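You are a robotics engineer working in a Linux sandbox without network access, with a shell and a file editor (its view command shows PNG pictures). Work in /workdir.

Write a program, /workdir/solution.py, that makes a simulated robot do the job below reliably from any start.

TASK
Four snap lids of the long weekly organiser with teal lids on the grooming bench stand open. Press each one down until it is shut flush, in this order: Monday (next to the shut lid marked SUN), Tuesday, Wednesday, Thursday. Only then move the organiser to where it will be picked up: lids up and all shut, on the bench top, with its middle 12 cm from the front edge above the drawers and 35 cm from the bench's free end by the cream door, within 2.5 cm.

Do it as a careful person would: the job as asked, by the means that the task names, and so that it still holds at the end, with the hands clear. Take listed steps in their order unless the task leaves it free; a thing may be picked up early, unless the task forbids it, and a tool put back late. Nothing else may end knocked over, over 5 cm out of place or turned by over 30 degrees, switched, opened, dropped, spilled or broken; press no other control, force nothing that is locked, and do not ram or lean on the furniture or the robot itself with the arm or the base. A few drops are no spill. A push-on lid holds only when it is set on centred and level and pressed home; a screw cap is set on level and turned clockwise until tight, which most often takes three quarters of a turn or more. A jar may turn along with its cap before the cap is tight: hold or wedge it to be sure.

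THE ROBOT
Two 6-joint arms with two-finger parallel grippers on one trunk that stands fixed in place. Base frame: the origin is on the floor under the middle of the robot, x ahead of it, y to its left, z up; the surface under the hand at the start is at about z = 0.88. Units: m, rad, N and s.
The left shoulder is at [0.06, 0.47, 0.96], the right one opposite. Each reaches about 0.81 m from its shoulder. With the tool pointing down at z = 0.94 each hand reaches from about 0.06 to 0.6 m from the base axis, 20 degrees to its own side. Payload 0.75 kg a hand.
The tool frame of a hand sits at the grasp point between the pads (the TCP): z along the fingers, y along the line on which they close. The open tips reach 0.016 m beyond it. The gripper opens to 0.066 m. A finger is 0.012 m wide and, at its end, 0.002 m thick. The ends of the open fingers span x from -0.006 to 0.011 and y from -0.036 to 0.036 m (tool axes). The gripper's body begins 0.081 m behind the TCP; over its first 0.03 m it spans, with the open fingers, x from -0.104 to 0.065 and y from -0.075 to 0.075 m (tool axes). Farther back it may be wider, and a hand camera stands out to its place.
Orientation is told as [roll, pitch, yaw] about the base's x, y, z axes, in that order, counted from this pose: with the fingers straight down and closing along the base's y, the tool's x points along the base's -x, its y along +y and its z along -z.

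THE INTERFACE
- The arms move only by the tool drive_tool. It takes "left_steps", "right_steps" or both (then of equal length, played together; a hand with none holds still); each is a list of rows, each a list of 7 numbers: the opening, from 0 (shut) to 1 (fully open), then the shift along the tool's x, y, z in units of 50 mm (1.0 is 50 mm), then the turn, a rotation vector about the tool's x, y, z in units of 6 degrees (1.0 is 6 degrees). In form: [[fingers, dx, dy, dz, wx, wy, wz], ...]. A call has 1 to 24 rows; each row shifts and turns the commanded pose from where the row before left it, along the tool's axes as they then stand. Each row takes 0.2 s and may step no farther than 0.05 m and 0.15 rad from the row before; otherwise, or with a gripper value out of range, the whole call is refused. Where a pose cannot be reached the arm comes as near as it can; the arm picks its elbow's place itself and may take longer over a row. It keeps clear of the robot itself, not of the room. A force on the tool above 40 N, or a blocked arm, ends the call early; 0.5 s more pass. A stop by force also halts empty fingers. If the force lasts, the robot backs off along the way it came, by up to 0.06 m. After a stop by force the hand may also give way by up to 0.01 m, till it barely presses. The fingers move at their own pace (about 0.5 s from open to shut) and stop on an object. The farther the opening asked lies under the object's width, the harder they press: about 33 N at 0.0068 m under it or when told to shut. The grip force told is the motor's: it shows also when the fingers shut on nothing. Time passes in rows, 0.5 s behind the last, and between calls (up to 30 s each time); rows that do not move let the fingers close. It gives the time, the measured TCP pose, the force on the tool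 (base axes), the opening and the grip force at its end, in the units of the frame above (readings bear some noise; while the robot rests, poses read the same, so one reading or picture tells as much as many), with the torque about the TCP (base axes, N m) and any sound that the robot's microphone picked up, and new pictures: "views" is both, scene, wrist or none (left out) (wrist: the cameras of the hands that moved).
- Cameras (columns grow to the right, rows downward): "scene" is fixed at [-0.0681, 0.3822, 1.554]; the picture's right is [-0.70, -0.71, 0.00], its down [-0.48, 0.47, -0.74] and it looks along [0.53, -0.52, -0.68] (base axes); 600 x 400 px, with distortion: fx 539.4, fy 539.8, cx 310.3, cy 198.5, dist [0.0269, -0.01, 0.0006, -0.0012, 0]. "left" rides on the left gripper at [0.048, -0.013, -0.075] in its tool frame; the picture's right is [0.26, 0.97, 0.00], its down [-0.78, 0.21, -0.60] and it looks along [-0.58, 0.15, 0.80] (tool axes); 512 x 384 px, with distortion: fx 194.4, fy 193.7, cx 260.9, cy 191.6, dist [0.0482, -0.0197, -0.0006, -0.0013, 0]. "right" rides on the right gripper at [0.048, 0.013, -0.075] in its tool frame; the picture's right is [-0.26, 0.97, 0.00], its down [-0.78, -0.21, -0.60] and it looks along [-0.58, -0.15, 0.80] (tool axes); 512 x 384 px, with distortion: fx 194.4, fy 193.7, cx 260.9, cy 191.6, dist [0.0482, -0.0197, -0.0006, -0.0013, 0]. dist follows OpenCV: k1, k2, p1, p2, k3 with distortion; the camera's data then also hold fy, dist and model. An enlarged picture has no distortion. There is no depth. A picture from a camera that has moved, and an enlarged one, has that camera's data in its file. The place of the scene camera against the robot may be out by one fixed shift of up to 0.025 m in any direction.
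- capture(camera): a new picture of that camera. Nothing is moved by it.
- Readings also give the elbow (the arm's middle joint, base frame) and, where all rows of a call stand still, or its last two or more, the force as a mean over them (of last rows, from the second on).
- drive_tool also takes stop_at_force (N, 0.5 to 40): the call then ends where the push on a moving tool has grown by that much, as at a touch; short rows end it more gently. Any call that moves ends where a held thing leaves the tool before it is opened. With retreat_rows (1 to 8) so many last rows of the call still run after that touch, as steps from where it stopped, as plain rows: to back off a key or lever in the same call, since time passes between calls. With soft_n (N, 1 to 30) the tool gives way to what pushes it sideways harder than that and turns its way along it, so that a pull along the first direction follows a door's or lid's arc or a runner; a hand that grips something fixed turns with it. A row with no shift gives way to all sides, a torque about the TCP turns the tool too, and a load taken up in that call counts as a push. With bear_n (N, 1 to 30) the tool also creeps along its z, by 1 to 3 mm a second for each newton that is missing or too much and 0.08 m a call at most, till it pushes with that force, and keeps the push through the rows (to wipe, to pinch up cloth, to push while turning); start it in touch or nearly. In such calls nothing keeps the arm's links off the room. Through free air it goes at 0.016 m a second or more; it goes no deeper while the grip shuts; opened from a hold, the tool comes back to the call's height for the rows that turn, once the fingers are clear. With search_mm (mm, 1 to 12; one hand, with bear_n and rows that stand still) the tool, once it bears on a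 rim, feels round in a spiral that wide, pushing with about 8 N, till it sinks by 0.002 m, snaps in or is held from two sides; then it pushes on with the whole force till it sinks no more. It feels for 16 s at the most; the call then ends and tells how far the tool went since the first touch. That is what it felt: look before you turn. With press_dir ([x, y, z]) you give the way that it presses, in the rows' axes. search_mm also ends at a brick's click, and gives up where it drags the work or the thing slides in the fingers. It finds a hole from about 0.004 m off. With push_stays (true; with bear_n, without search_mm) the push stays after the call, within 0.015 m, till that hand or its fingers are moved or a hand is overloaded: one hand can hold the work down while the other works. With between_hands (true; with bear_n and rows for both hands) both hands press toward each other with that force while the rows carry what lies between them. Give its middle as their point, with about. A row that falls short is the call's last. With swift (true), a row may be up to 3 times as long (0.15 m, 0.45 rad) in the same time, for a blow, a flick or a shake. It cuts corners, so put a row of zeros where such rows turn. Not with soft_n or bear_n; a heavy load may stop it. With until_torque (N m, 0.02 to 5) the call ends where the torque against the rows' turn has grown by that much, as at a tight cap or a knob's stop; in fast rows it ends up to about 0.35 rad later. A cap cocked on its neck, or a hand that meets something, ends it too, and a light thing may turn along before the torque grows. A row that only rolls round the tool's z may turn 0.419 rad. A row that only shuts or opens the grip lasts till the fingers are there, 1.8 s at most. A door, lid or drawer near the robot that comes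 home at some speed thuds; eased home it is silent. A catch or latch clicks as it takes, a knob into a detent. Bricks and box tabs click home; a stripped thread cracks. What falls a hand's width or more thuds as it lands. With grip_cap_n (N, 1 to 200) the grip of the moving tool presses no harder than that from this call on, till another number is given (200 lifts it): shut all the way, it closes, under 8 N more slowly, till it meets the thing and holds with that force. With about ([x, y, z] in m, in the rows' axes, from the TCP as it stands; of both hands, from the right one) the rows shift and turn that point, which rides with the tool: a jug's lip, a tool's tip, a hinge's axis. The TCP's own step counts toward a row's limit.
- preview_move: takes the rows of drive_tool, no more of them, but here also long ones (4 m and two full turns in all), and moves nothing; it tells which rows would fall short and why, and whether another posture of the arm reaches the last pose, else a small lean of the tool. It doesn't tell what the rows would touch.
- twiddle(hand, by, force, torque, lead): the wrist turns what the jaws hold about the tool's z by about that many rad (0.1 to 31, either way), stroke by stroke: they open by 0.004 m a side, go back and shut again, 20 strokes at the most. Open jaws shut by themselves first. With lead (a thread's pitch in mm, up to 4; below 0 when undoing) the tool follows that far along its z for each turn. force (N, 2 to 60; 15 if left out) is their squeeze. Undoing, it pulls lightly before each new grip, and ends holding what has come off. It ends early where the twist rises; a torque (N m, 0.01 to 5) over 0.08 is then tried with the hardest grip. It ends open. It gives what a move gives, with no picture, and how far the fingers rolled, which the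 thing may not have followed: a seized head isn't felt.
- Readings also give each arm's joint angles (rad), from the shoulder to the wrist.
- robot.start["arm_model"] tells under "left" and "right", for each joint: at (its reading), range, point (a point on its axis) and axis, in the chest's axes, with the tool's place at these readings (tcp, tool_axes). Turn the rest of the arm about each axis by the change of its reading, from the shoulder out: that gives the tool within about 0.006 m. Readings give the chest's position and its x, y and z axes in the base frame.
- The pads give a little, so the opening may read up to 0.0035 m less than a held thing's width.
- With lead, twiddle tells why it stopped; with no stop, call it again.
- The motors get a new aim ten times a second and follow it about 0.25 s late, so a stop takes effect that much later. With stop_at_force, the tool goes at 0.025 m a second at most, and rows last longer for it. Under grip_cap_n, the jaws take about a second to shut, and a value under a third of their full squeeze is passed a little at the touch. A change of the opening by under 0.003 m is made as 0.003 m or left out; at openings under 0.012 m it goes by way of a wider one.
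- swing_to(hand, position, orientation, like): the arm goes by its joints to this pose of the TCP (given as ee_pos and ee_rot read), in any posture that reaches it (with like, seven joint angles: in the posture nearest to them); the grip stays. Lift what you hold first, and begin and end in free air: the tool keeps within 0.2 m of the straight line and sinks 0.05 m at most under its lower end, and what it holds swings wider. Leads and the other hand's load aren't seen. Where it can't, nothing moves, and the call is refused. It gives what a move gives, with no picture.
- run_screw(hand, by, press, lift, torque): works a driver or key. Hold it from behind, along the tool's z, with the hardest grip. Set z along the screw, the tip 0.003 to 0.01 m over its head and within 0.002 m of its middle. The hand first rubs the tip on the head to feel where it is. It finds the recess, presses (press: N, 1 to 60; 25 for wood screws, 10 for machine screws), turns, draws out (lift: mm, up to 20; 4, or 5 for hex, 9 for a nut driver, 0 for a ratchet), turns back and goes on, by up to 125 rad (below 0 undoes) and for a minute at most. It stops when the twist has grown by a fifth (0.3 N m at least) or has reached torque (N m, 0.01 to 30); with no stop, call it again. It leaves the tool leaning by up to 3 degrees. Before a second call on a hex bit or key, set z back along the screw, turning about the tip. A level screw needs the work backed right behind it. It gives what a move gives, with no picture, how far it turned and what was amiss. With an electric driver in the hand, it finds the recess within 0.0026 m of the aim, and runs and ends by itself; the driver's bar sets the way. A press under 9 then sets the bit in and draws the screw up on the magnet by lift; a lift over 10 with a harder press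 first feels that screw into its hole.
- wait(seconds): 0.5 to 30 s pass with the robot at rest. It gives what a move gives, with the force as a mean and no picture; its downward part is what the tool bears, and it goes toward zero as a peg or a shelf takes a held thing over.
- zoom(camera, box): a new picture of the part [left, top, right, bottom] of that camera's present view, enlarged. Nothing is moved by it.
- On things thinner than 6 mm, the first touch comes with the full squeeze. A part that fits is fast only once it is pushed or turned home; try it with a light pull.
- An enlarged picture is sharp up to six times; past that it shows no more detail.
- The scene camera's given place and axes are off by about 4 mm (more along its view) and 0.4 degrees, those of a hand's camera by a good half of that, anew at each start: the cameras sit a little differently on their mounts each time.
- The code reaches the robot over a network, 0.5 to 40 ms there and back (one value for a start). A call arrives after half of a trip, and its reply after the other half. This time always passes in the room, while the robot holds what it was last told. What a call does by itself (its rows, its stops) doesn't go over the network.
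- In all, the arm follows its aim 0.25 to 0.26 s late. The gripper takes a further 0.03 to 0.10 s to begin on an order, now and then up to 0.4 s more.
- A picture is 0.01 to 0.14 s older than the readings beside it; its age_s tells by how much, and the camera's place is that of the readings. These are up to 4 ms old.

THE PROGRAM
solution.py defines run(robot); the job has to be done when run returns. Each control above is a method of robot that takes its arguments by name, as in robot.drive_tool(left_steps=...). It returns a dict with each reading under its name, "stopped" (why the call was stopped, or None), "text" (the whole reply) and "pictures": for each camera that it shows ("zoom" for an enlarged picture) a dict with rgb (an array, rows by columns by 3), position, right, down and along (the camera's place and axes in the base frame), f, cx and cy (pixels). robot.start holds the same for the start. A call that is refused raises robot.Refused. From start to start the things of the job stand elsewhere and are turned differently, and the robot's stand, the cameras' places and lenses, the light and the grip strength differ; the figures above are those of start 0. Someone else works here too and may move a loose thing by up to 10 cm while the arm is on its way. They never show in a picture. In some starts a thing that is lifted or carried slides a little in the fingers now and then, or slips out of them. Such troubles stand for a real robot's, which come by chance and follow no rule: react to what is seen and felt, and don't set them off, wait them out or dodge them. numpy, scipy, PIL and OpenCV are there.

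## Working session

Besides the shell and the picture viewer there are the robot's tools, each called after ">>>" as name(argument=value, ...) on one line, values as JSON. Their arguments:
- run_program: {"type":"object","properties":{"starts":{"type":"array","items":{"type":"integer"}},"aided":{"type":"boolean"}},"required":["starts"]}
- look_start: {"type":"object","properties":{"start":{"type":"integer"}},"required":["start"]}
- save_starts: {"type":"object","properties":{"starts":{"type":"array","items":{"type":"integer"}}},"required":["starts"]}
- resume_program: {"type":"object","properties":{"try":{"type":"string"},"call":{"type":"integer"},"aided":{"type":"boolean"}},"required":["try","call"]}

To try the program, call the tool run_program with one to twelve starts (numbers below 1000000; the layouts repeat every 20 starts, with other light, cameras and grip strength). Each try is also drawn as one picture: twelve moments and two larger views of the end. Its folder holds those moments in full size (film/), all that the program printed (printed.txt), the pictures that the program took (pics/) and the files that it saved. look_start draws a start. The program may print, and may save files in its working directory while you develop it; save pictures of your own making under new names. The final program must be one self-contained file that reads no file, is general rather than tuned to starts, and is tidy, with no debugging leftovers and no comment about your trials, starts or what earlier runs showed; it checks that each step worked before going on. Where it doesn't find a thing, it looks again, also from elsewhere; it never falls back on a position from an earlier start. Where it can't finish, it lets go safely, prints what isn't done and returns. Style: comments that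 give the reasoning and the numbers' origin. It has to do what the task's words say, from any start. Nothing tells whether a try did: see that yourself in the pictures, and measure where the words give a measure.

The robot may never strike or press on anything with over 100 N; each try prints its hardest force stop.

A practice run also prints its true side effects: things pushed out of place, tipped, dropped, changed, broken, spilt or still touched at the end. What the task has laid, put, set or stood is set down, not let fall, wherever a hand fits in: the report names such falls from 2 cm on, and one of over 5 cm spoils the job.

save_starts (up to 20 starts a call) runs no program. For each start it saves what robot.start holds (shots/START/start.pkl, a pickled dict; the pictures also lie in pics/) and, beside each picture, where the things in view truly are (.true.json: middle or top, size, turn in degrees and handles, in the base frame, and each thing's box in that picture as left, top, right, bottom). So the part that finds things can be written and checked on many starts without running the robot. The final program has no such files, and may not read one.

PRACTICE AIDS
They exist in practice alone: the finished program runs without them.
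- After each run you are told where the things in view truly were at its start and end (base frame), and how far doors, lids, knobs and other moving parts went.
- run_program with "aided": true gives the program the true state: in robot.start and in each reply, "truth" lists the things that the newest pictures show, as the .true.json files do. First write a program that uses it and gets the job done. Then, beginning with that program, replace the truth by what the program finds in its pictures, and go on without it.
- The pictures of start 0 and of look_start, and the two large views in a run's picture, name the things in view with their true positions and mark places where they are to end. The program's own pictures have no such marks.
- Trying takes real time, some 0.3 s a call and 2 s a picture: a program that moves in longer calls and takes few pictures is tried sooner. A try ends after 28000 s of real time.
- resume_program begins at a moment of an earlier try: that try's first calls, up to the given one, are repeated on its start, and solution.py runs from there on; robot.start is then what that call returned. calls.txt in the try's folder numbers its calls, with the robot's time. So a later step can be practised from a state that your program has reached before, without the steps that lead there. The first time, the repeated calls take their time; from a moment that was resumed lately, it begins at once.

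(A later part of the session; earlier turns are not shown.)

View /workdir/v.png

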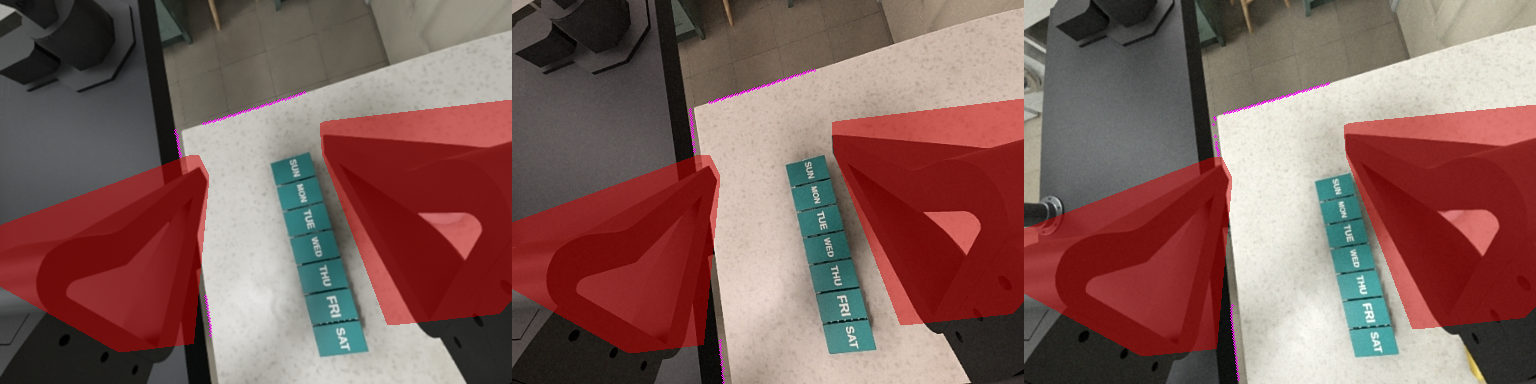

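```bash
cd /workdir && wc -l main.py dev.py && cat main.py
```

```text
  806 main.py
   71 dev.py
  877 total
"""Shut the four open lids of the weekly pill organiser, then carry it to its place.

The organiser is found by fitting a model of its seven lids to their teal outline. The
scene camera gives its rough place and its true heading; the hand's own camera gives its
place relative to the fingertips, whatever the error of the arm's readings. Each lid is
folded down with the shut fingertips and pressed until it clicks. The goal is measured
from the bench's corner, as the right hand's camera sees it from above.

Units: metres, radians and newtons, in the base frame unless said otherwise.
"""
import itertools

import cv2
import numpy as np
from scipy import ndimage, optimize
from scipy.spatial.transform import Rotation

# From the task.
BENCH_Z = 0.88
FROM_FRONT_EDGE, FROM_FREE_END, TOLERANCE = 0.12, 0.35, 0.025
DAYS = ["Sunday", "Monday", "Tuesday", "Wednesday", "Thursday", "Friday", "Saturday"]
TO_SHUT = [1, 2, 3, 4]

# The organiser's measures. Its own axes: x toward the hinges, y toward Sunday, z up from
# the middle of its underside. A lid's axes: from the hinge outward, toward Sunday, out of its top.
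PITCH = 0.032
HINGE = np.array([0.0225, 0.0, 0.023])
LID_CORNERS = np.array(list(itertools.product((0.0008, 0.051), (-0.0148, 0.0148), (-0.0004, 0.002))))
LIDS_AS_LEFT = np.radians([0, 75, 75, 75, 75, 0, 0])
GRIP_POINT = np.array([-0.003, 0.0, 0.007])  # mid-width with the lids' 6 mm tabs; tips clear of the bench
GRIP_OPENING = (0.040, 0.057)                # it is 0.050 wide with the tabs, and the pads give a little
FLUSH = np.radians(2.8)                      # a lid that only lies on its catch stands at 4.5 degrees

# The hand, in tool axes.
DOWN = np.diag([-1.0, 1.0, -1.0])
TIP = np.array([0.0035, 0.0, 0.016])
CAMERA = np.array([0.048, 0.0, -0.075])
# Cross-sections of one finger: z, the span in x, and the thickness from its pad outward.
FINGER = [(0.016, (-0.002, 0.010), 0.002), (-0.034, (-0.020, 0.021), 0.023), (-0.050, (-0.027, 0.031), 0.027)]
UP = np.array([0.0, 0.0, 1.0])


class GiveUp(Exception):
    """The job cannot be finished; the message says what stands in the way."""


def turn(vector):
    return cv2.Rodrigues(np.asarray(vector, float))[0]


def turn_of(matrix):
    return Rotation.from_matrix(matrix).as_rotvec()


def about(axis, angle):
    return turn(np.eye(3)["xyz".index(axis)] * angle)


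def squared_up(axes):
    """The rotation nearest to a matrix of rounded axes."""
    u, _, vt = np.linalg.svd(np.array(axes, float))
    return u @ vt


def wrapped(angle):
    return (angle + np.pi) % (2 * np.pi) - np.pi


class Arm:
    """One arm, steered by its fingertips, with its joints' sag and friction fed forward."""

    JOINTS = [0, 1, 3, 4, 5, 6]  # the third of the seven readings is a dummy

    def __init__(self, robot, side):
        self.robot, self.side = robot, side
        self.sign = 1 if side == "left" else -1
        model, chest = robot.start["arm_model"][side], np.array(robot.start["chest position"])
        self.zero = np.array(model["at"])[self.JOINTS]
        self.limits = np.array(model["range"])[self.JOINTS]
        self.points = np.array(model["point"])[self.JOINTS] + chest
        self.axes = np.array(model["axis"])[self.JOINTS]
        self.axes /= np.linalg.norm(self.axes, axis=1)[:, None]
        self.tcp, self.tool = np.array(model["tcp"]) + chest, squared_up(model["tool_axes"]).T
        self.wrist_to_tcp = np.linalg.norm(self.tcp - self.points[4])
        # A joint rests behind its aim by a sag plus a friction band against its last motion.
        # These are typical values (sag, band); a Kalman filter adapts them after each free move.
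        self.lag = np.array([[0, 3], [-12, 14], [2, 7], [0, 2], [0, 3], [0, 3]]) * 1e-3
        self.lag_cov = np.array([np.diag([sd, sd / 2]) ** 2 for sd in np.array([5, 12, 8, 8, 8, 5]) * 1e-3])
        self.skew = np.zeros(3)  # turn about the fingertips from the hand as read to the true hand
        self.fingers, self.clicks, self.parked = 1.0, 0, False
        self.read(robot.start)
        self.aim = self.q.copy()

    def forward(self, q):
        """TCP place, tool axes and Jacobian at the joint angles q."""
        rot, shift, points, axes = np.eye(3), np.zeros(3), [], []
        for point, axis, angle in zip(self.points, self.axes, q - self.zero):
            points.append(rot @ point + shift)
            axes.append(rot @ axis)
            rot = rot @ turn(axis * angle)
            shift = points[-1] - rot @ point
        tcp = rot @ self.tcp + shift
        return tcp, rot @ self.tool, np.vstack([np.cross(axes, tcp - np.array(points)).T, np.transpose(axes)])

    def inverse(self, tcp, rot, q):
        """The joint angles nearest to q that give this pose."""
        for _ in range(60):
            now, now_rot, jac = self.forward(q)
            error = np.r_[tcp - now, turn_of(rot @ now_rot.T)]
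            if np.abs(error).max() < 1e-6:
                break
            step = np.linalg.solve(jac.T @ jac + 1e-5 * np.eye(6), jac.T @ error)
            q = q + step * min(1, 0.3 / np.abs(step).max())
        return q

    def posture(self, tip, rot):
        """Elbow-up joint angles for a pose, with the wrist's roll nearest to its middle."""
        out = tip - 0.2 * rot[:, 2] - self.points[1]
        q = np.array([-self.sign * np.arctan2(out[1], out[0]), 0.3, 1.2, 0, 1.3, 0])
        _, near, jac = self.forward(q)
        across = near.T @ rot[:, 0]
        q[5] = np.arctan2(across[1], across[0]) * np.sign(jac[3:, 5] @ near[:, 2])
        return self.inverse(tip - rot @ TIP, rot, q)

    def strain(self, poses):
        """Cost of holding these (tip, axes) poses; infinite if one is out of reach.

        Shoulder to wrist is 0.606 at full stretch. Toward that, friction reads as a large
        force and small errors of the joints grow, so more than 0.555 is avoided.
        """
        stretch = max(np.linalg.norm(tip - rot @ (TIP + self.wrist_to_tcp * UP) - self.points[1]) for tip, rot in poses)
        if stretch > 0.595:
            return np.inf
        for tip, rot in poses:
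            q = self.posture(tip, rot)
            if (q < self.limits[:, 0] + 0.1).any() or (q > self.limits[:, 1] - 0.1).any():
                return np.inf
        return 600 * max(0.0, stretch - 0.555)

    def read(self, reply):
        self.reply = reply
        self.tcp_now = np.array(reply[self.side + "_ee_pos"])
        self.rot_read = Rotation.from_euler("xyz", reply[self.side + "_ee_rot"]).as_matrix() @ DOWN
        self.q = self.inverse(self.tcp_now, self.rot_read, np.array(reply[self.side + "_joint angles"])[self.JOINTS])
        self.tip = self.tcp_now + self.rot_read @ TIP
        self.force = np.array(reply[self.side + "_contact_force"])
        self.opening = reply[self.side + "_opening"]

    def send(self, aims, **options):
        """Drive through a list of joint aims. False if the robot stopped or fell short."""
        rows, (place, rot, _) = [], self.forward(self.aim)
        for aim in aims:
            target, target_rot, _ = self.forward(aim)
            shift, twist = target - place, turn_of(rot.T @ target_rot)
            count = int(max(np.linalg.norm(shift) / 0.045, np.linalg.norm(twist) / 0.14)) + 1
            for _ in range(count):
                rows.append(np.r_[self.fingers, rot.T @ shift / count / 0.05, np.degrees(twist) / count / 6].tolist())
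                rot = rot @ turn(twist / count)
            place = target
        for first in range(0, len(rows), 24):
            self.read(self.robot.drive_tool(**{self.side + "_steps": rows[first:first + 24]}, **options))
            self.clicks += "click" in self.reply["text"]
            if self.reply["stopped"] or "out of reach" in self.reply["text"]:
                # The robot now aims at about where the arm is; the sag has to be learnt afresh.
                self.aim = self.q.copy()
                self.lag_cov[:, 0, 0] += 0.01 ** 2
                return False
        self.aim = aims[-1]
        return True

    def holding(self):
        return self.fingers == 0 and GRIP_OPENING[0] < self.opening < GRIP_OPENING[1]

    def hold(self, rows=1, **options):
        return self.send([self.aim] * rows, **options)

    def move(self, tips, rot, step=0.02, free=True):
        """Take the fingertips along straight lines to the true tool axes rot, step per row.

        free says that nothing is touched at the end, so that the error left is the joints' own.
        """
        rot = turn(-self.skew) @ rot
        start, start_rot = self.tip, self.rot_read
        q, reached, aim, way, aims = self.q, self.q.copy(), self.aim, np.zeros(6), []
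        for tip in np.atleast_2d(tips):
            twist = turn_of(start_rot.T @ rot)
            count = int(max(np.linalg.norm(tip - start) / step, np.linalg.norm(twist) / 0.08)) + 1
            for part in np.arange(1, count + 1) / count:
                here = start_rot @ turn(twist * part)
                q = self.inverse(start + (tip - start) * part - here @ TIP, here, q)
                moves = np.abs(q - reached) > 0.002  # less is within the readings' rounding
                way[moves], reached[moves] = np.sign(q - reached)[moves], q[moves]
                aim = np.where(moves, q + self.lag[:, 0] + way * self.lag[:, 1], aim)
                aims.append(aim)
            start, start_rot = tip, rot
        done = self.send(aims)
        if done and free:
            self.learn(way)
        return done

    def nudge(self, shift):
        """Shift the aim only; against something solid this adds about 3 N for each 4 mm."""
        place, rot, _ = self.forward(self.aim)
        return self.send([self.inverse(place + shift, rot, self.aim)])

    def learn(self, way):
        for joint in np.flatnonzero(way):
            h, cov = np.array([1, way[joint]]), self.lag_cov[joint] + np.diag([0.002, 0.0005]) ** 2
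            gain = cov @ h / (h @ cov @ h + 0.002 ** 2)
            self.lag[joint] += gain * (self.aim[joint] - self.q[joint] - h @ self.lag[joint])
            self.lag_cov[joint] = cov - np.outer(gain, h @ cov)

    def rise(self, height):
        """Straight up, until the fingertips are this far over the bench."""
        if self.tip[2] < BENCH_Z + height - 0.005:
            self.move(np.r_[self.tip[:2], BENCH_Z + height], turn(self.skew) @ self.rot_read, step=0.015)

    def travel(self, tip, rot):
        """To a pose in free air, over the tops of open lids (0.073); far ones go by the joints."""
        self.parked = False
        for pace in (0.1, 0.05, 0.03):
            self.rise(min(0.11, tip[2] - BENCH_Z))
            goal = self.posture(tip, turn(-self.skew) @ rot)
            if np.abs(goal - self.q).max() > 0.45:
                goal = goal + self.lag[:, 0] + np.sign(goal - self.q) * self.lag[:, 1]
                count = int(np.abs(goal - self.aim).max() / pace) + 1
                if not self.send(list(np.linspace(self.aim, goal, count + 1)[1:])):
                    continue
            if self.move(tip, rot, step=pace / 4):
                return
        raise GiveUp(f"the {self.side} arm is stopped on its way")

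    def park(self):
        """Out to its own side, in front of its shoulder, clear of the work and of the cameras."""
        if not self.parked:
            self.travel(np.array([0.28, 0.52 * self.sign, BENCH_Z + 0.2]), DOWN)
            self.parked = True


class Organiser:
    """An estimate of the organiser, with the skew of the camera that it was seen through."""

    def __init__(self, place, yaw, lids, skew=(0, 0, 0)):
        self.place, self.yaw = np.array(place, float), float(yaw)
        self.lids, self.skew = np.array(lids, float), np.array(skew, float)
        self.axes = about("z", self.yaw)

    def shifted(self, shift=0.0, angle=0.0):
        return Organiser(self.place + shift, self.yaw + angle, self.lids, self.skew)

    def point(self, own):
        return self.place + np.asarray(own) @ self.axes.T

    def on_lid(self, day, local):
        """Points given in a lid's axes."""
        cos, sin = np.cos(self.lids[day]), np.sin(self.lids[day])
        out, side, top = np.moveaxis(local, -1, 0)
        return self.point(HINGE + np.stack([top * sin - out * cos, side + PITCH * (3 - day), out * sin + top * cos], -1))

    def by_hinge(self, day, ahead, up):
        """A point in a lid's mid-plane, so far in front of its hinge and over it."""
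        return self.point(HINGE + [-ahead, PITCH * (3 - day), up])


class View:
    """One picture, in which the organiser and the bench's corner can be measured."""

    def __init__(self, picture, arm=None):
        self.axes = squared_up([picture["right"], picture["down"], picture["along"]])
        self.eye = np.array(picture["position"], float)
        self.focal = np.array([picture["f"], picture.get("fy", picture["f"])], float)
        self.centre = np.array([picture["cx"], picture["cy"]], float)
        self.dist = np.array(picture.get("dist", np.zeros(5)), float)
        # A hand reads up to 6 degrees and some mm wrong; the scene camera 0.4 degrees and 25 mm.
        self.pivot, self.skew = (arm.tip, arm.skew) if arm else (self.eye, np.zeros(3))
        self.tilt_sd, self.height_sd = (np.radians(3), 0.01) if arm else (np.radians(0.4), 0.02)
        self.free = np.ones(picture["rgb"].shape[:2], np.uint8)
        if arm:
            self.blank_fingers(arm)

        # The bench is the palest large thing in view: it sets white, whatever the light and cast.
        image = cv2.GaussianBlur(picture["rgb"].astype(np.float32), (0, 0), 0.7)
        grey = image.mean(2)
        pale = (grey >= np.percentile(grey, 75)) & (np.ptp(image, axis=2) < 0.3 * grey)
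        white = np.median(image[pale], 0) if pale.any() else np.float32(255)
        red, green, blue = np.moveaxis(image / white, 2, 0)
        self.light = (red + green + blue) / 3
        self.teal = np.minimum(green, 1.1 * blue) - red
        # The lids have under half as much red as green; the cabinets and the toothbrush have more.
        self.lid_pixels = (self.teal > 0.33 * green + 0.04) & (blue < 1.3 * green) & (self.free > 0)
        plain = (self.teal < 0.08) & (self.light > 0.3) & (self.free > 0)  # dark may be an arm in front
        self.vote = (self.lid_pixels - 0.7 * plain).astype(np.float32)

    def blank_fingers(self, arm):
        for side in (-1, 1):
            own = [(x, side * (arm.opening / 2 + y), z) for z, xs, thick in FINGER for x in xs for y in (0, thick)]
            pixels = self.project(arm.tcp_now + np.array(own) @ arm.rot_read.T, np.zeros(3))
            cv2.fillConvexPoly(self.free, cv2.convexHull(pixels.astype(np.int32)), 0)
        self.free = cv2.erode(self.free, np.ones((9, 9), np.uint8))

    def project(self, points, skew):
        cam = (self.pivot + (points - self.pivot) @ turn(skew) - self.eye) @ self.axes.T
        x, y = np.moveaxis(cam[..., :2] / np.maximum(cam[..., 2:], 0.005), -1, 0)
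        r2 = np.minimum(x * x + y * y, 2.9)  # the lens model holds only out to the picture's corners
< truncated lines 309-513 >
..., box.yaw, box.skew[:2], box.place[:2], 0]).x
        if np.concatenate(off_edges(fit)).std() > 0.002 or np.linalg.norm(fit[4:6]) > np.radians(11):
            return None
        return unpack(fit), np.r_[fit[6:8], fit[2]], fit[8]


class Job:
    def __init__(self, robot):
        self.robot = robot
        self.left, self.right = Arm(robot, "left"), Arm(robot, "right")
        self.arm = None         # the one that is at work
        self.box = None         # the latest estimate of the organiser
        self.calibrated = None  # the arm and tool axes for which the heading's skew is known
        self.shut, self.placed = set(), False

    # ----- looking -----

    def use(self, arm):
        (self.right if arm is self.left else self.left).park()
        self.arm = arm

    def search(self):
        """Find the organiser anew: by the scene camera with the arms aside, then by each hand's."""
        for arm in (self.arm, self.left, self.right):
            if arm:
                arm.park()
        self.calibrated = None
        box = View(self.robot.capture(camera="scene")["pictures"]["scene"]).find(self.box)
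        for x, y in itertools.product((0.30, 0.22), (-0.12, 0.12, -0.35, 0.3)):
            if box:
                break
            arm = self.left if y > 0 else self.right
            self.use(arm)
            arm.fingers = 0.0
            arm.travel(np.array([x, y, BENCH_Z + 0.2]), about("y", -0.45) @ DOWN)
            arm.hold(views="wrist")
            box = View(arm.reply["pictures"][arm.side], arm).find(self.box, with_lids=True)
        if not box:
            raise GiveUp("the organiser is not to be seen standing on the bench")
        self.box = box

    def look(self, arm, tip, rot, with_lids=False):
        """Measure the organiser from this pose. The view, or None if it had to be searched for.

        One hand's picture cannot tell a turned hand from a turned organiser. So for each new
        attitude of the hand, the heading is taken from the scene camera, or, if that is blocked
        and the organiser has stayed put, from the last look.
        """
        self.use(arm)
        arm.travel(tip, rot)
        known = self.calibrated and self.calibrated[0] is arm and np.linalg.norm(turn_of(self.calibrated[1].T @ rot)) < 0.2
        arm.hold(views="wrist" if known else "both")
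        pictures = arm.reply["pictures"]
        view = View(pictures[arm.side], arm)
        box = view.find(self.box, with_lids)
        if box and not known:
            seen, box = box, None
            for reference in (View(pictures["scene"]).find(seen), self.box):
                if reference and not box and np.linalg.norm((reference.place - seen.place)[:2]) < 0.05:
                    error = wrapped(reference.yaw - seen.yaw)
                    if abs(error + arm.skew[2]) < np.radians(13):
                        swing = about("z", error)
                        box = Organiser(arm.tip + swing @ (seen.place - arm.tip), reference.yaw, seen.lids,
                                        turn_of(swing @ turn(seen.skew)))
                        self.calibrated = arm, rot
        if not box:
            self.search()
            return None
        self.box, arm.skew = box, box.skew
        return view

    def settle(self, plan, slack, with_lids=False):
        """Look from plan()'s pose until that pose lies within slack of where the look was taken."""
        for _ in range(7):
            arm, tip, rot = plan()
            if self.look(arm, tip, rot, with_lids):
                arm_now, tip, rot = plan()
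                turned = np.linalg.norm(turn_of(turn(arm.skew) @ arm.rot_read @ rot.T))
                if arm_now is arm and np.linalg.norm(tip - arm.tip) < slack and turned < 0.2:
                    return arm, rot
        raise GiveUp("the organiser cannot be pinned down")

    # ----- the lids -----

    def lid_stance(self, day):
        """The arm, the place to look from and the tool axes for shutting this lid.

        The shut fingers are a wedge of about 22 degrees a side. Leaning it 30 degrees over the
        organiser's front keeps it off the next open lid and adds reach. It may lean more, or
        sideways (best over the shut lids on Sunday's side), where the arms need that.
        """
        box, options = self.box, []
        for arm, lean, side in itertools.product((self.left, self.right), range(20, 56, 5), (0, 10, 20, -8)):
            rot = box.axes @ about("x", np.radians(-side)) @ about("y", np.radians(-lean)) @ DOWN
            # From here the organiser fills the half of the picture that the fingers leave free.
            lookout = box.by_hinge(day, 0.025, 0) - rot @ [0.035, 0, 0.10]
            cost = abs(lean - 30) + (0.5 * side if side >= 0 else -1.5 * side) + (0 if arm is self.arm else 6)
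            options.append((cost, arm, lookout, rot))
        best = (np.inf,)
        for cost, arm, lookout, rot in sorted(options, key=lambda option: option[0]):
            if cost < best[0]:
                cost += arm.strain([(tip, rot) for tip in (lookout, box.by_hinge(day, -0.012, 0.07))])
                best = min(best, (cost, arm, lookout, rot), key=lambda option: option[0])
        if best[0] == np.inf:
            raise GiveUp(f"neither hand reaches {DAYS[day]}'s lid")
        best[1].fingers = 0.0
        return best[1:]

    def fold(self, arm, rot, day, lever):
        """Bring the fingertips in behind the lid and fold it down along an arc about its hinge.

        They end lever from the hinge: near the catch, but inside the front wall (0.044), so nothing tips.
        """
        def arc(radius, angle):
            return self.box.by_hinge(day, radius * np.cos(angle), radius * np.sin(angle) + 0.002)

        # Start about 12 mm behind the lid and so high that only the wedge's narrow end passes its neighbour.
        angle = self.box.lids[day]
        behind = arc(0.042 + 0.02 * max(0, np.arccos(-rot[2, 2]) - 0.52), angle + 0.52)
        if not arm.move([np.r_[behind[:2], self.box.by_hinge(day, 0, 0.07)[2]]], rot):
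            return False
        # A last look before the touch: the organiser may have been moved meanwhile.
        arm.hold(views="wrist")
        near = View(arm.reply["pictures"][arm.side], arm).refine(self.box, lid_sd=0.003, tilt_sd=0.003)
        if angle > 0.8 and (not near or np.linalg.norm(near.place - self.box.place) > 0.012):
            return False
        path = [arc(0.036, a) for a in np.arange(angle, 0.35, -0.25)] + [arc(lever, 0.3)]
        return (arm.move(behind, rot, step=0.01) and arm.move(path, rot, step=0.008)
                and arm.move(arc(lever, 0), rot, step=0.005, free=False))

    def press(self, arm, clicks):
        """Press ever harder until the catch clicks, short of the 40 N that stop the arm."""
        spot = arm.tip
        for _ in range(20):
            if arm.clicks > clicks or arm.force[2] > 35:
                break
            drift = np.r_[(arm.tip - spot)[:2], 0]  # the arm yields outward and would drag the organiser
            if not arm.nudge(-(0.004 if arm.force[2] < 27 else 0.002) * UP - 0.7 * drift):
                break

    def shut_lid(self, day):
        clicked, pressed = day in self.shut, 0
        self.shut.discard(day)
        for _ in range(8):
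            arm, rot = self.settle(lambda: self.lid_stance(day), 0.02, with_lids=True)
            if self.box.lids[day] == 0 and (clicked or pressed > 1):
                self.shut.add(day)
                print(f"{DAYS[day]} is shut")
                return
            clicks = arm.clicks
            if self.fold(arm, rot, day, 0.042 if pressed else 0.038):
                self.press(arm, clicks)
                clicked, pressed = arm.clicks > clicks, pressed + 1
                self.box.lids[day] = 0.0
            arm.rise(0.11)
        raise GiveUp(f"{DAYS[day]}'s lid does not stay shut")

    # ----- the carry -----

    @staticmethod
    def straddling(arm, yaw, lean):
        """Tool axes with the fingers across the organiser, leaning from the arm's side, camera uppermost."""
        return about("z", yaw) @ about("x", -arm.sign * np.radians(lean)) @ about("z", arm.sign * np.pi / 2) @ DOWN

    def find_goal(self):
        """Measure the goal and the bench's heading from views of the organiser and both edges.

        At 45 degrees' lean the right hand's camera looks down and a little toward the free end,
        and sees the organiser between the open fingers. Organiser and goal are measured in the
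        same picture, so the arm's error drops out. A shadow's rim may pass for an edge, but it
        moves with the arm: two views have to agree.
        """
        arm, rot, shifts = self.right, self.straddling(self.right, 0, 45), []
        lookouts = [(-0.035, 0.035, 0.29), (-0.04, 0.015, 0.27), (-0.05, 0.03, 0.32),
                    (-0.06, 0.0, 0.28), (-0.015, 0.05, 0.31), (-0.035, 0.08, 0.35)]
        for offset in lookouts * 2:
            tip = np.r_[self.box.place[:2], BENCH_Z] + offset + rot @ (TIP - CAMERA)
            for _ in range(15):
                if arm.strain([(tip, rot)]) > 12:
                    tip = tip - [0.004, 0.015, 0]
            arm.fingers = 1.0
            view = self.look(arm, tip, rot)
            found = view and view.bench_corner(self.box)
            if found:
                self.box, corner, heading = found
                arm.skew = self.box.skew
                shifts.append(corner + about("z", heading) @ [FROM_FRONT_EDGE, -FROM_FREE_END, 0] - self.box.place)
                alike = [shift for shift in shifts if np.linalg.norm(shift - shifts[-1]) < 0.01]
                if len(alike) > 1:
                    return self.box.place + np.mean(alike, 0), heading
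        raise GiveUp("the bench's front edge and free end cannot be made out")

    def grip_stance(self, goal, heading):
        """Arm, grip point (organiser's axes), lean and drop-off place; short of the goal only if need be.

        A lean of 20 degrees gives the camera a good view; past 30 the gripper's body nears the bench.
        """
        box, best = self.box, (np.inf,)
        for share, arm, lean, off in itertools.product((1, 0.7, 0.4), (self.right, self.left), (20, 25, 30), (0, 0.025)):
            cost = 200 * (1 - share) + 0.4 * (lean - 20) + 500 * off + (0 if arm is self.arm else 6)
            if cost < best[0]:
                grip, drop = GRIP_POINT + [0, arm.sign * off, 0], box.place + share * (goal - box.place)
                ends = ((box.point(grip), box.yaw), (drop + about("z", heading) @ grip, heading))
                cost += arm.strain([(tip + 0.06 * UP, self.straddling(arm, yaw, lean)) for tip, yaw in ends])
                best = min(best, (cost, arm, grip, lean, drop), key=lambda option: option[0])
        if best[0] == np.inf:
            raise GiveUp("neither hand reaches the organiser")
        return best[1:]

    def carry(self, goal, heading):
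        """One try at carrying the organiser, only 10 mm over the bench so that a slip does no harm."""
        def hover():
            arm, grip, lean, _ = self.grip_stance(goal, heading)
            arm.fingers = 1.0
            return arm, self.box.point(grip) + 0.06 * UP, self.straddling(arm, self.box.yaw, lean)

        surveyed = self.box.place
        arm, rot = self.settle(hover, 0.006)  # the open fingers clear it by 8 mm a side
        if np.linalg.norm((self.box.place - surveyed)[:2]) < 0.015:
            goal = goal + self.box.place - surveyed  # it hasn't moved: the readings' error has changed
        _, grip, lean, drop = self.grip_stance(goal, heading)
        tip = self.box.point(grip)
        if (arm.move(tip + 0.035 * UP, rot, step=0.008) and arm.move(tip, rot, step=0.005, free=False)
                and arm.tip[2] < tip[2] + 0.007):
            arm.fingers = 0.0
            arm.hold(7, grip_cap_n=15)  # ample for so light a box, gentle on its plastic
        if arm.holding():
            end, end_rot = np.r_[(drop + about("z", heading) @ grip)[:2], tip[2]], self.straddling(arm, heading, lean)
            # First toward the front edge, away from the things behind it, then along the edge.
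            inward = about("z", heading)[:, 0]
            bend = tip + inward * ((end - tip) @ inward)
            for place, axes, step in ((tip, rot, 0.004), (bend, end_rot, 0.008), (end, end_rot, 0.01)):
                if not (arm.move(place + 0.01 * UP, axes, step=step) and arm.holding()):
                    break
            self.box = Organiser(self.box.place + np.r_[(arm.tip - tip)[:2], 0], heading, self.box.lids)
            self.calibrated = None
            if arm.holding():
                self.set_down(arm, tip[2])
        self.let_go(arm)

    @staticmethod
    def set_down(arm, level):
        """Lower it to the level where it was taken, or until the hand sinks no more: it may have slid."""
        arm.move(np.r_[arm.tip[:2], level + 0.002], turn(arm.skew) @ arm.rot_read, step=0.003, free=False)
        for _ in range(4):
            height = arm.tip[2]
            if height > level + 0.008 or not arm.nudge(-0.003 * UP) or arm.tip[2] > height - 0.001:
                break

    @staticmethod
    def let_go(arm):
        arm.fingers = 1.0
        arm.hold(4)
        arm.rise(0.07)

    # ----- the whole job -----

    def check_lids(self):
        """Seen from the front, a lid that is not flush shows as a step in the row."""
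        self.settle(lambda: self.lid_stance(3), 0.03, with_lids=True)
        for day in np.flatnonzero(self.box.lids):
            self.shut_lid(day)

    def work(self):
        self.box = View(self.robot.start["pictures"]["scene"]).find()
        if not self.box:
            self.search()
        for day in TO_SHUT:
            self.shut_lid(day)
        for _ in range(7):
            goal, heading = self.find_goal()
            miss = np.linalg.norm((self.box.place - goal)[:2])
            self.placed = miss < TOLERANCE / 2  # the other half is for the error of measuring
            if self.placed:
                print(f"the organiser stands {1000 * miss:.0f} mm from its place, all lids shut")
                return
            self.carry(goal, heading)
            self.check_lids()
        raise GiveUp("the organiser does not come to stand at its place")

    def undone(self):
        lids = [f"shutting {DAYS[day]}" for day in TO_SHUT if day not in self.shut]
        return ", ".join(lids + ([] if self.placed else ["moving the organiser"])) or "nothing"


def run(robot):
    job = Job(robot)
    try:
        job.work()
    except (GiveUp, robot.Refused) as trouble:
        print(f"stopped: {trouble}; not done: {job.undone()}")
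    try:
        if job.arm:
            if job.arm.holding():
                job.let_go(job.arm)
            job.arm.park()
    except (GiveUp, robot.Refused) as trouble:
        print(f"the hand is not parked: {trouble}")
```

```bash
cd /workdir && sed -n 305,520p main.py
```

```text
        k1, k2, p1, p2, k3 = self.dist
        gain = 1 + r2 * (k1 + r2 * (k2 + r2 * k3))
        bent = [x * gain + 2 * p1 * x * y + p2 * (r2 + 2 * x * x), y * gain + 2 * p2 * x * y + p1 * (r2 + 2 * y * y)]
        return np.stack(bent, -1) * self.focal + self.centre

    def on_level(self, pixels, z, skew):
        """Where the downward rays through these pixels meet the level z."""
        normal = (pixels - self.centre) / self.focal
        flat = cv2.undistortPoints(normal[:, None], np.eye(3), self.dist)[:, 0]
        rays = np.c_[flat, np.ones(len(flat))] @ self.axes @ turn(skew).T
        rays = rays[rays[:, 2] < -0.15]
        eye = self.pivot + turn(skew) @ (self.eye - self.pivot)
        return eye + rays * ((z - eye[2]) / rays[:, 2:])

    @staticmethod
    def sample(image, pixels):
        return ndimage.map_coordinates(image, [pixels[..., 1], pixels[..., 0]], order=1, cval=0)

    def lid_shapes(self, box):
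        return self.project(np.array([box.on_lid(day, LID_CORNERS) for day in range(7)]), box.skew)

    def paint(self, shapes):
        canvas = np.zeros_like(self.free)
        for shape in np.clip(shapes, -3000, 3000):
            cv2.fillConvexPoly(canvas, cv2.convexHull((shape * 16).astype(np.int32)), 1, shift=4)
        return canvas

    def overlap(self, box):
        """Teal pixels that the model's lids cover, less plain ones."""
        canvas = self.paint(self.lid_shapes(box))
        return cv2.mean(self.vote, canvas)[0] * cv2.countNonZero(canvas)

    def guesses(self, lids):
        """Rough poses from the largest teal patches within the arms' range, either way round."""
        count, labels = cv2.connectedComponents(cv2.dilate(self.lid_pixels.astype(np.uint8), np.ones((13, 13))))
        patches = []
        for label in range(1, count):
            pixels = np.argwhere((labels == label) & self.lid_pixels)[:, ::-1]
            points = self.on_level(pixels, BENCH_Z + HINGE[2], self.skew)[:, :2] if len(pixels) > 60 else []
            if len(points) > 60 and np.linalg.norm(np.median(points, 0) - [0.4, 0]) < 0.6:
                patches.append(points)
        patches.sort(key=len, reverse=True)
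        near = [patch for patch in patches[:4] if np.linalg.norm(patch.mean(0) - patches[0].mean(0)) < 0.2]
        for points in patches[:2] + ([np.vstack(near)] if len(near) > 1 else []):
            middle, size, angle = cv2.minAreaRect(points.astype(np.float32))
            yaw = np.radians(angle) + (np.pi / 2 if size[0] > size[1] else 0)
            for flip in (0, np.pi):
                yield Organiser([*middle, BENCH_Z], wrapped(yaw + flip), lids, self.skew)

    def climb(self, box):
        """Hill-climb the overlap. The first step is one lid wide, to get out of a fit one lid off."""
        score = self.overlap(box)
        for step in PITCH / np.array([1, 2, 4, 8, 16]):
            for _ in range(6):
                ways = [box.axes[:, 0], box.axes[:, 1]]
                if step < 0.01:
                    ways.append((box.place - self.eye) / np.linalg.norm(box.place - self.eye))
                tries = [box.shifted(sign * step * way) for way in ways for sign in (-1, 1)]
                tries += [box.shifted(angle=sign * step * 8) for sign in (-1, 1)]
                scores = [self.overlap(one) for one in tries]
                if max(scores) <= score:
                    break
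                box, score = tries[int(np.argmax(scores))], max(scores)
        return box, score

    def swing_lids(self, box):
        """Give a lid another angle where that fits better by an eighth of a lid's area."""
        margin = cv2.countNonZero(self.paint(self.lid_shapes(box))) / 7 / 8
        for day in range(7):
            angles, scores = np.r_[box.lids[day], np.radians(np.arange(0, 121, 5))], []
            for angle in angles:
                box.lids[day] = angle
                scores.append(self.overlap(box))
            scores[0] += margin
            box.lids[day] = angles[int(np.argmax(scores))]

    def outline(self, box):
        """Points on the model's outline that are in view: lid, place on it, pixel, outward normal."""
        shapes, found = self.lid_shapes(box), []
        for day, shape in enumerate(shapes):
            hull = cv2.convexHull(shape.astype(np.float32), returnPoints=False)[:, 0]
            for i, j in zip(hull, np.roll(hull, 1)):
                length = np.linalg.norm(shape[j] - shape[i])
                if length > 5:
                    normal = (shape[j] - shape[i])[::-1] * [1, -1] / length
                    normal *= np.sign(normal @ (shape[i] - shape.mean(0)))
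                    for part in np.linspace(0.15, 0.85, int(np.clip(length / 4, 3, 12))):
                        found.append([day, *(LID_CORNERS[i] * (1 - part) + LID_CORNERS[j] * part), *normal])
        found = np.reshape(found, (-1, 6))
        days, local, normals = found[:, 0].astype(int), found[:, 1:4], found[:, 4:]
        pixels = self.project(box.on_lid(days, local), box.skew)
        lids = cv2.morphologyEx(self.paint(shapes), cv2.MORPH_CLOSE, np.ones((5, 5)))
        keep = np.all([self.sample(lids, pixels + out * normals) == 0 for out in (2.5, 6)]
                      + [self.sample(self.free, pixels + out * normals) > 0 for out in (-4, 4)], 0)
        return days[keep], local[keep], pixels[keep], normals[keep]

    def edges(self, pixels, normals, reach):
        """Where the teal ends along each normal, within reach pixels, and whether it does."""
        steps = np.arange(-reach - 1.5, reach + 1.6, 0.5)
        lines = pixels[:, None] + steps[None, :, None] * normals[:, None]
        teal, steps = self.sample(self.teal, lines), steps[3:-3]
        drop = (teal[:, :-6] - teal[:, 6:]) * (self.sample(self.free, lines)[:, 6:] > 0)
        drop = ndimage.gaussian_filter1d(drop, 1, axis=1)
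        best = np.argmax(drop * (1 - 0.4 * np.abs(steps) / reach), 1)
        peak = drop[np.arange(len(best)), best]
        weight = (np.abs(np.arange(len(steps)) - best[:, None]) <= 3) * np.maximum(drop - 0.6 * peak[:, None], 0)
        return pixels + ((weight @ steps) / (weight.sum(1) + 1e-9))[:, None] * normals, peak > 0.04

    def refine(self, box, lid_sd, tilt_sd=None):
        """Fit pose, camera tilt and lid angles to the outline. None if the picture doesn't bear it out."""
        def pack(one):
            return np.r_[one.place, one.yaw, one.skew[:2], one.lids]

        def unpack(v):
            return Organiser(v[:3], v[3], v[6:], [v[4], v[5], self.skew[2]])

        def misfit(v):
            one = unpack(v)
            off = ((self.project(one.on_lid(days, local), one.skew) - seen) * normals).sum(1)
            return np.r_[off * found, (v - prior) / spread]

        prior = pack(Organiser([*box.place[:2], BENCH_Z], box.yaw, box.lids, self.skew))
        spread = np.r_[1, 1, self.height_sd, 10, np.full(2, tilt_sd or self.tilt_sd), np.full(7, lid_sd)]
        for reach in (10, 6, 4, 3):
            days, local, pixels, normals = self.outline(box)
            if len(days) < 25:
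                return None
            seen, found = self.edges(pixels, normals, reach)
            fit = optimize.least_squares(misfit, pack(box), loss="soft_l1", f_scale=reach / 6, max_nfev=15,
                                         x_scale=np.r_[np.full(3, 0.1), np.ones(10)])
            box = unpack(fit.x)
        support = np.sum(found & (np.abs(fit.fun[:len(days)]) < 1.5))
        upright = abs(box.place[2] - BENCH_Z) < 0.035 and np.linalg.norm(box.skew[:2]) < np.radians(13)
        return box if upright and support >= max(25, 0.7 * len(days)) else None

    def find(self, last=None, with_lids=False):
        """The organiser, wherever it is in this picture, or None."""
        lids = LIDS_AS_LEFT if last is None else last.lids
        starts = list(self.guesses(lids))
        if last is not None:
            if lids.max() < 0.3:  # all shut, it looks the same either way round
                starts = [start for start in starts if np.cos(start.yaw - last.yaw) > 0]
            starts.append(Organiser(last.place, last.yaw, lids, self.skew))
        if not starts:
            return None
        rough, _ = max(map(self.climb, starts), key=lambda result: result[1])
        box = self.refine(rough, lid_sd=0.003)
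        if with_lids:
            box = box or rough
            self.swing_lids(box)
            box = self.refine(box, lid_sd=np.where(np.isin(range(7), TO_SHUT), 0.04, 0.003))
        if box:
            box.lids[box.lids < FLUSH] = 0.0
        return box

    def bench_edge(self, box, outward, length):
        """Pixels on the line where, going outward from the organiser, the pale top first ends.

        None unless they span this length.
        """
        out, side = np.meshgrid(np.arange(0, 0.6, 0.002), np.arange(-0.5, 0.5, 0.004))
        pixels = self.project(box.place + out[..., None] * outward + side[..., None] * np.cross(UP, outward), box.skew)
        light, free = self.sample(self.light, pixels), self.sample(self.free, pixels) > 0
        own = self.sample(cv2.dilate(self.paint(self.lid_shapes(box)), np.ones((21, 21))), pixels) > 0
        # Speckles and shadows take less than a fifth of the light within 12 mm; the floor takes more.
        inside, outside = np.roll(light, 3, 1), np.roll(light, -3, 1)
        inside[:, :3] = light[:, :3]
        step = (outside < 0.8 * inside) & (inside > 0.6)
        first = np.argmax(~own & (step | (light < 0.5) | ~free), 1)[:, None]
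        line, span = np.arange(len(first))[:, None], np.minimum(first + np.arange(10), out.shape[1] - 1)
        good = (step & np.roll(~own, 1, 1))[line, first][:, 0] & free[line, span].all(1)
        drop = -np.gradient(light, axis=1)[line, span]
        weight = np.maximum(drop - 0.6 * drop.max(1, keepdims=True), 0)[..., None] + 1e-9
        points = (np.dstack([pixels, out, side])[line, span] * weight).sum(1)[good] / weight.sum(1)[good]
        # Things on the bench end some lines early: keep the largest set of points in a row.
        best = np.zeros(len(points), bool)
        for slope in np.arange(-0.35, 0.35, 0.005):
            offsets = points[:, 2] + slope * points[:, 3]
            best = max([best, *(np.abs(offsets - offsets[:, None]) < 0.002)], key=np.sum)
        return points[best, :2] if best.sum() >= 15 and np.ptp(points[best, 3]) > length else None

    def bench_corner(self, box):
        """The organiser, the corner of the front edge and the free end, and the bench's heading; or None.

        The organiser gives the scale, so both its ends have to show. It is too narrow to give
        the camera's tilt about its length; that is fitted anew, to make the two edges square.
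        """
        def unpack(v):
            return Organiser(v[:3], v[3], box.lids, [v[4], v[5], box.skew[2]])

        def off_edges(v):
            """How far the edges' points lie from the corner, across each edge."""
            return [((self.on_level(pixels, v[2], unpack(v).skew) - [*v[6:8], 0]) @ about("z", v[8]))[:, axis]
                    for axis, pixels in enumerate(edges)]

        def misfit(v):
            return np.r_[0.3 * (self.lid_shapes(unpack(v)) - shapes).ravel(), np.concatenate(off_edges(v)) / 0.002,
                         (v[4:6] - self.skew[:2]) / self.tilt_sd]

        edges = [self.bench_edge(box, np.array([-1, 0, 0]), 0.16), self.bench_edge(box, np.array([0, 1, 0]), 0.07)]
        ends = self.project(box.point([[-0.005, 0.113, 0.025], [-0.005, -0.113, 0.025]]), box.skew)
        if any(edge is None for edge in edges) or not self.sample(cv2.erode(self.free, np.ones((7, 7)), borderValue=0), ends).all():
            return None
        shapes = self.lid_shapes(box)
        fit = optimize.least_squares(misfit, np.r_[box.place, box.yaw, box.skew[:2], box.place[:2], 0]).x
        if np.concatenate(off_edges(fit)).std() > 0.002 or np.linalg.norm(fit[4:6]) > np.radians(11):
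            return None
        return unpack(fit), np.r_[fit[6:8], fit[2]], fit[8]


class Job:
    def __init__(self, robot):
        self.robot = robot
        self.left, self.right = Arm(robot, "left"), Arm(robot, "right")
        self.arm = None         # the one that is at work
        self.box = None         # the latest estimate of the organiser
```

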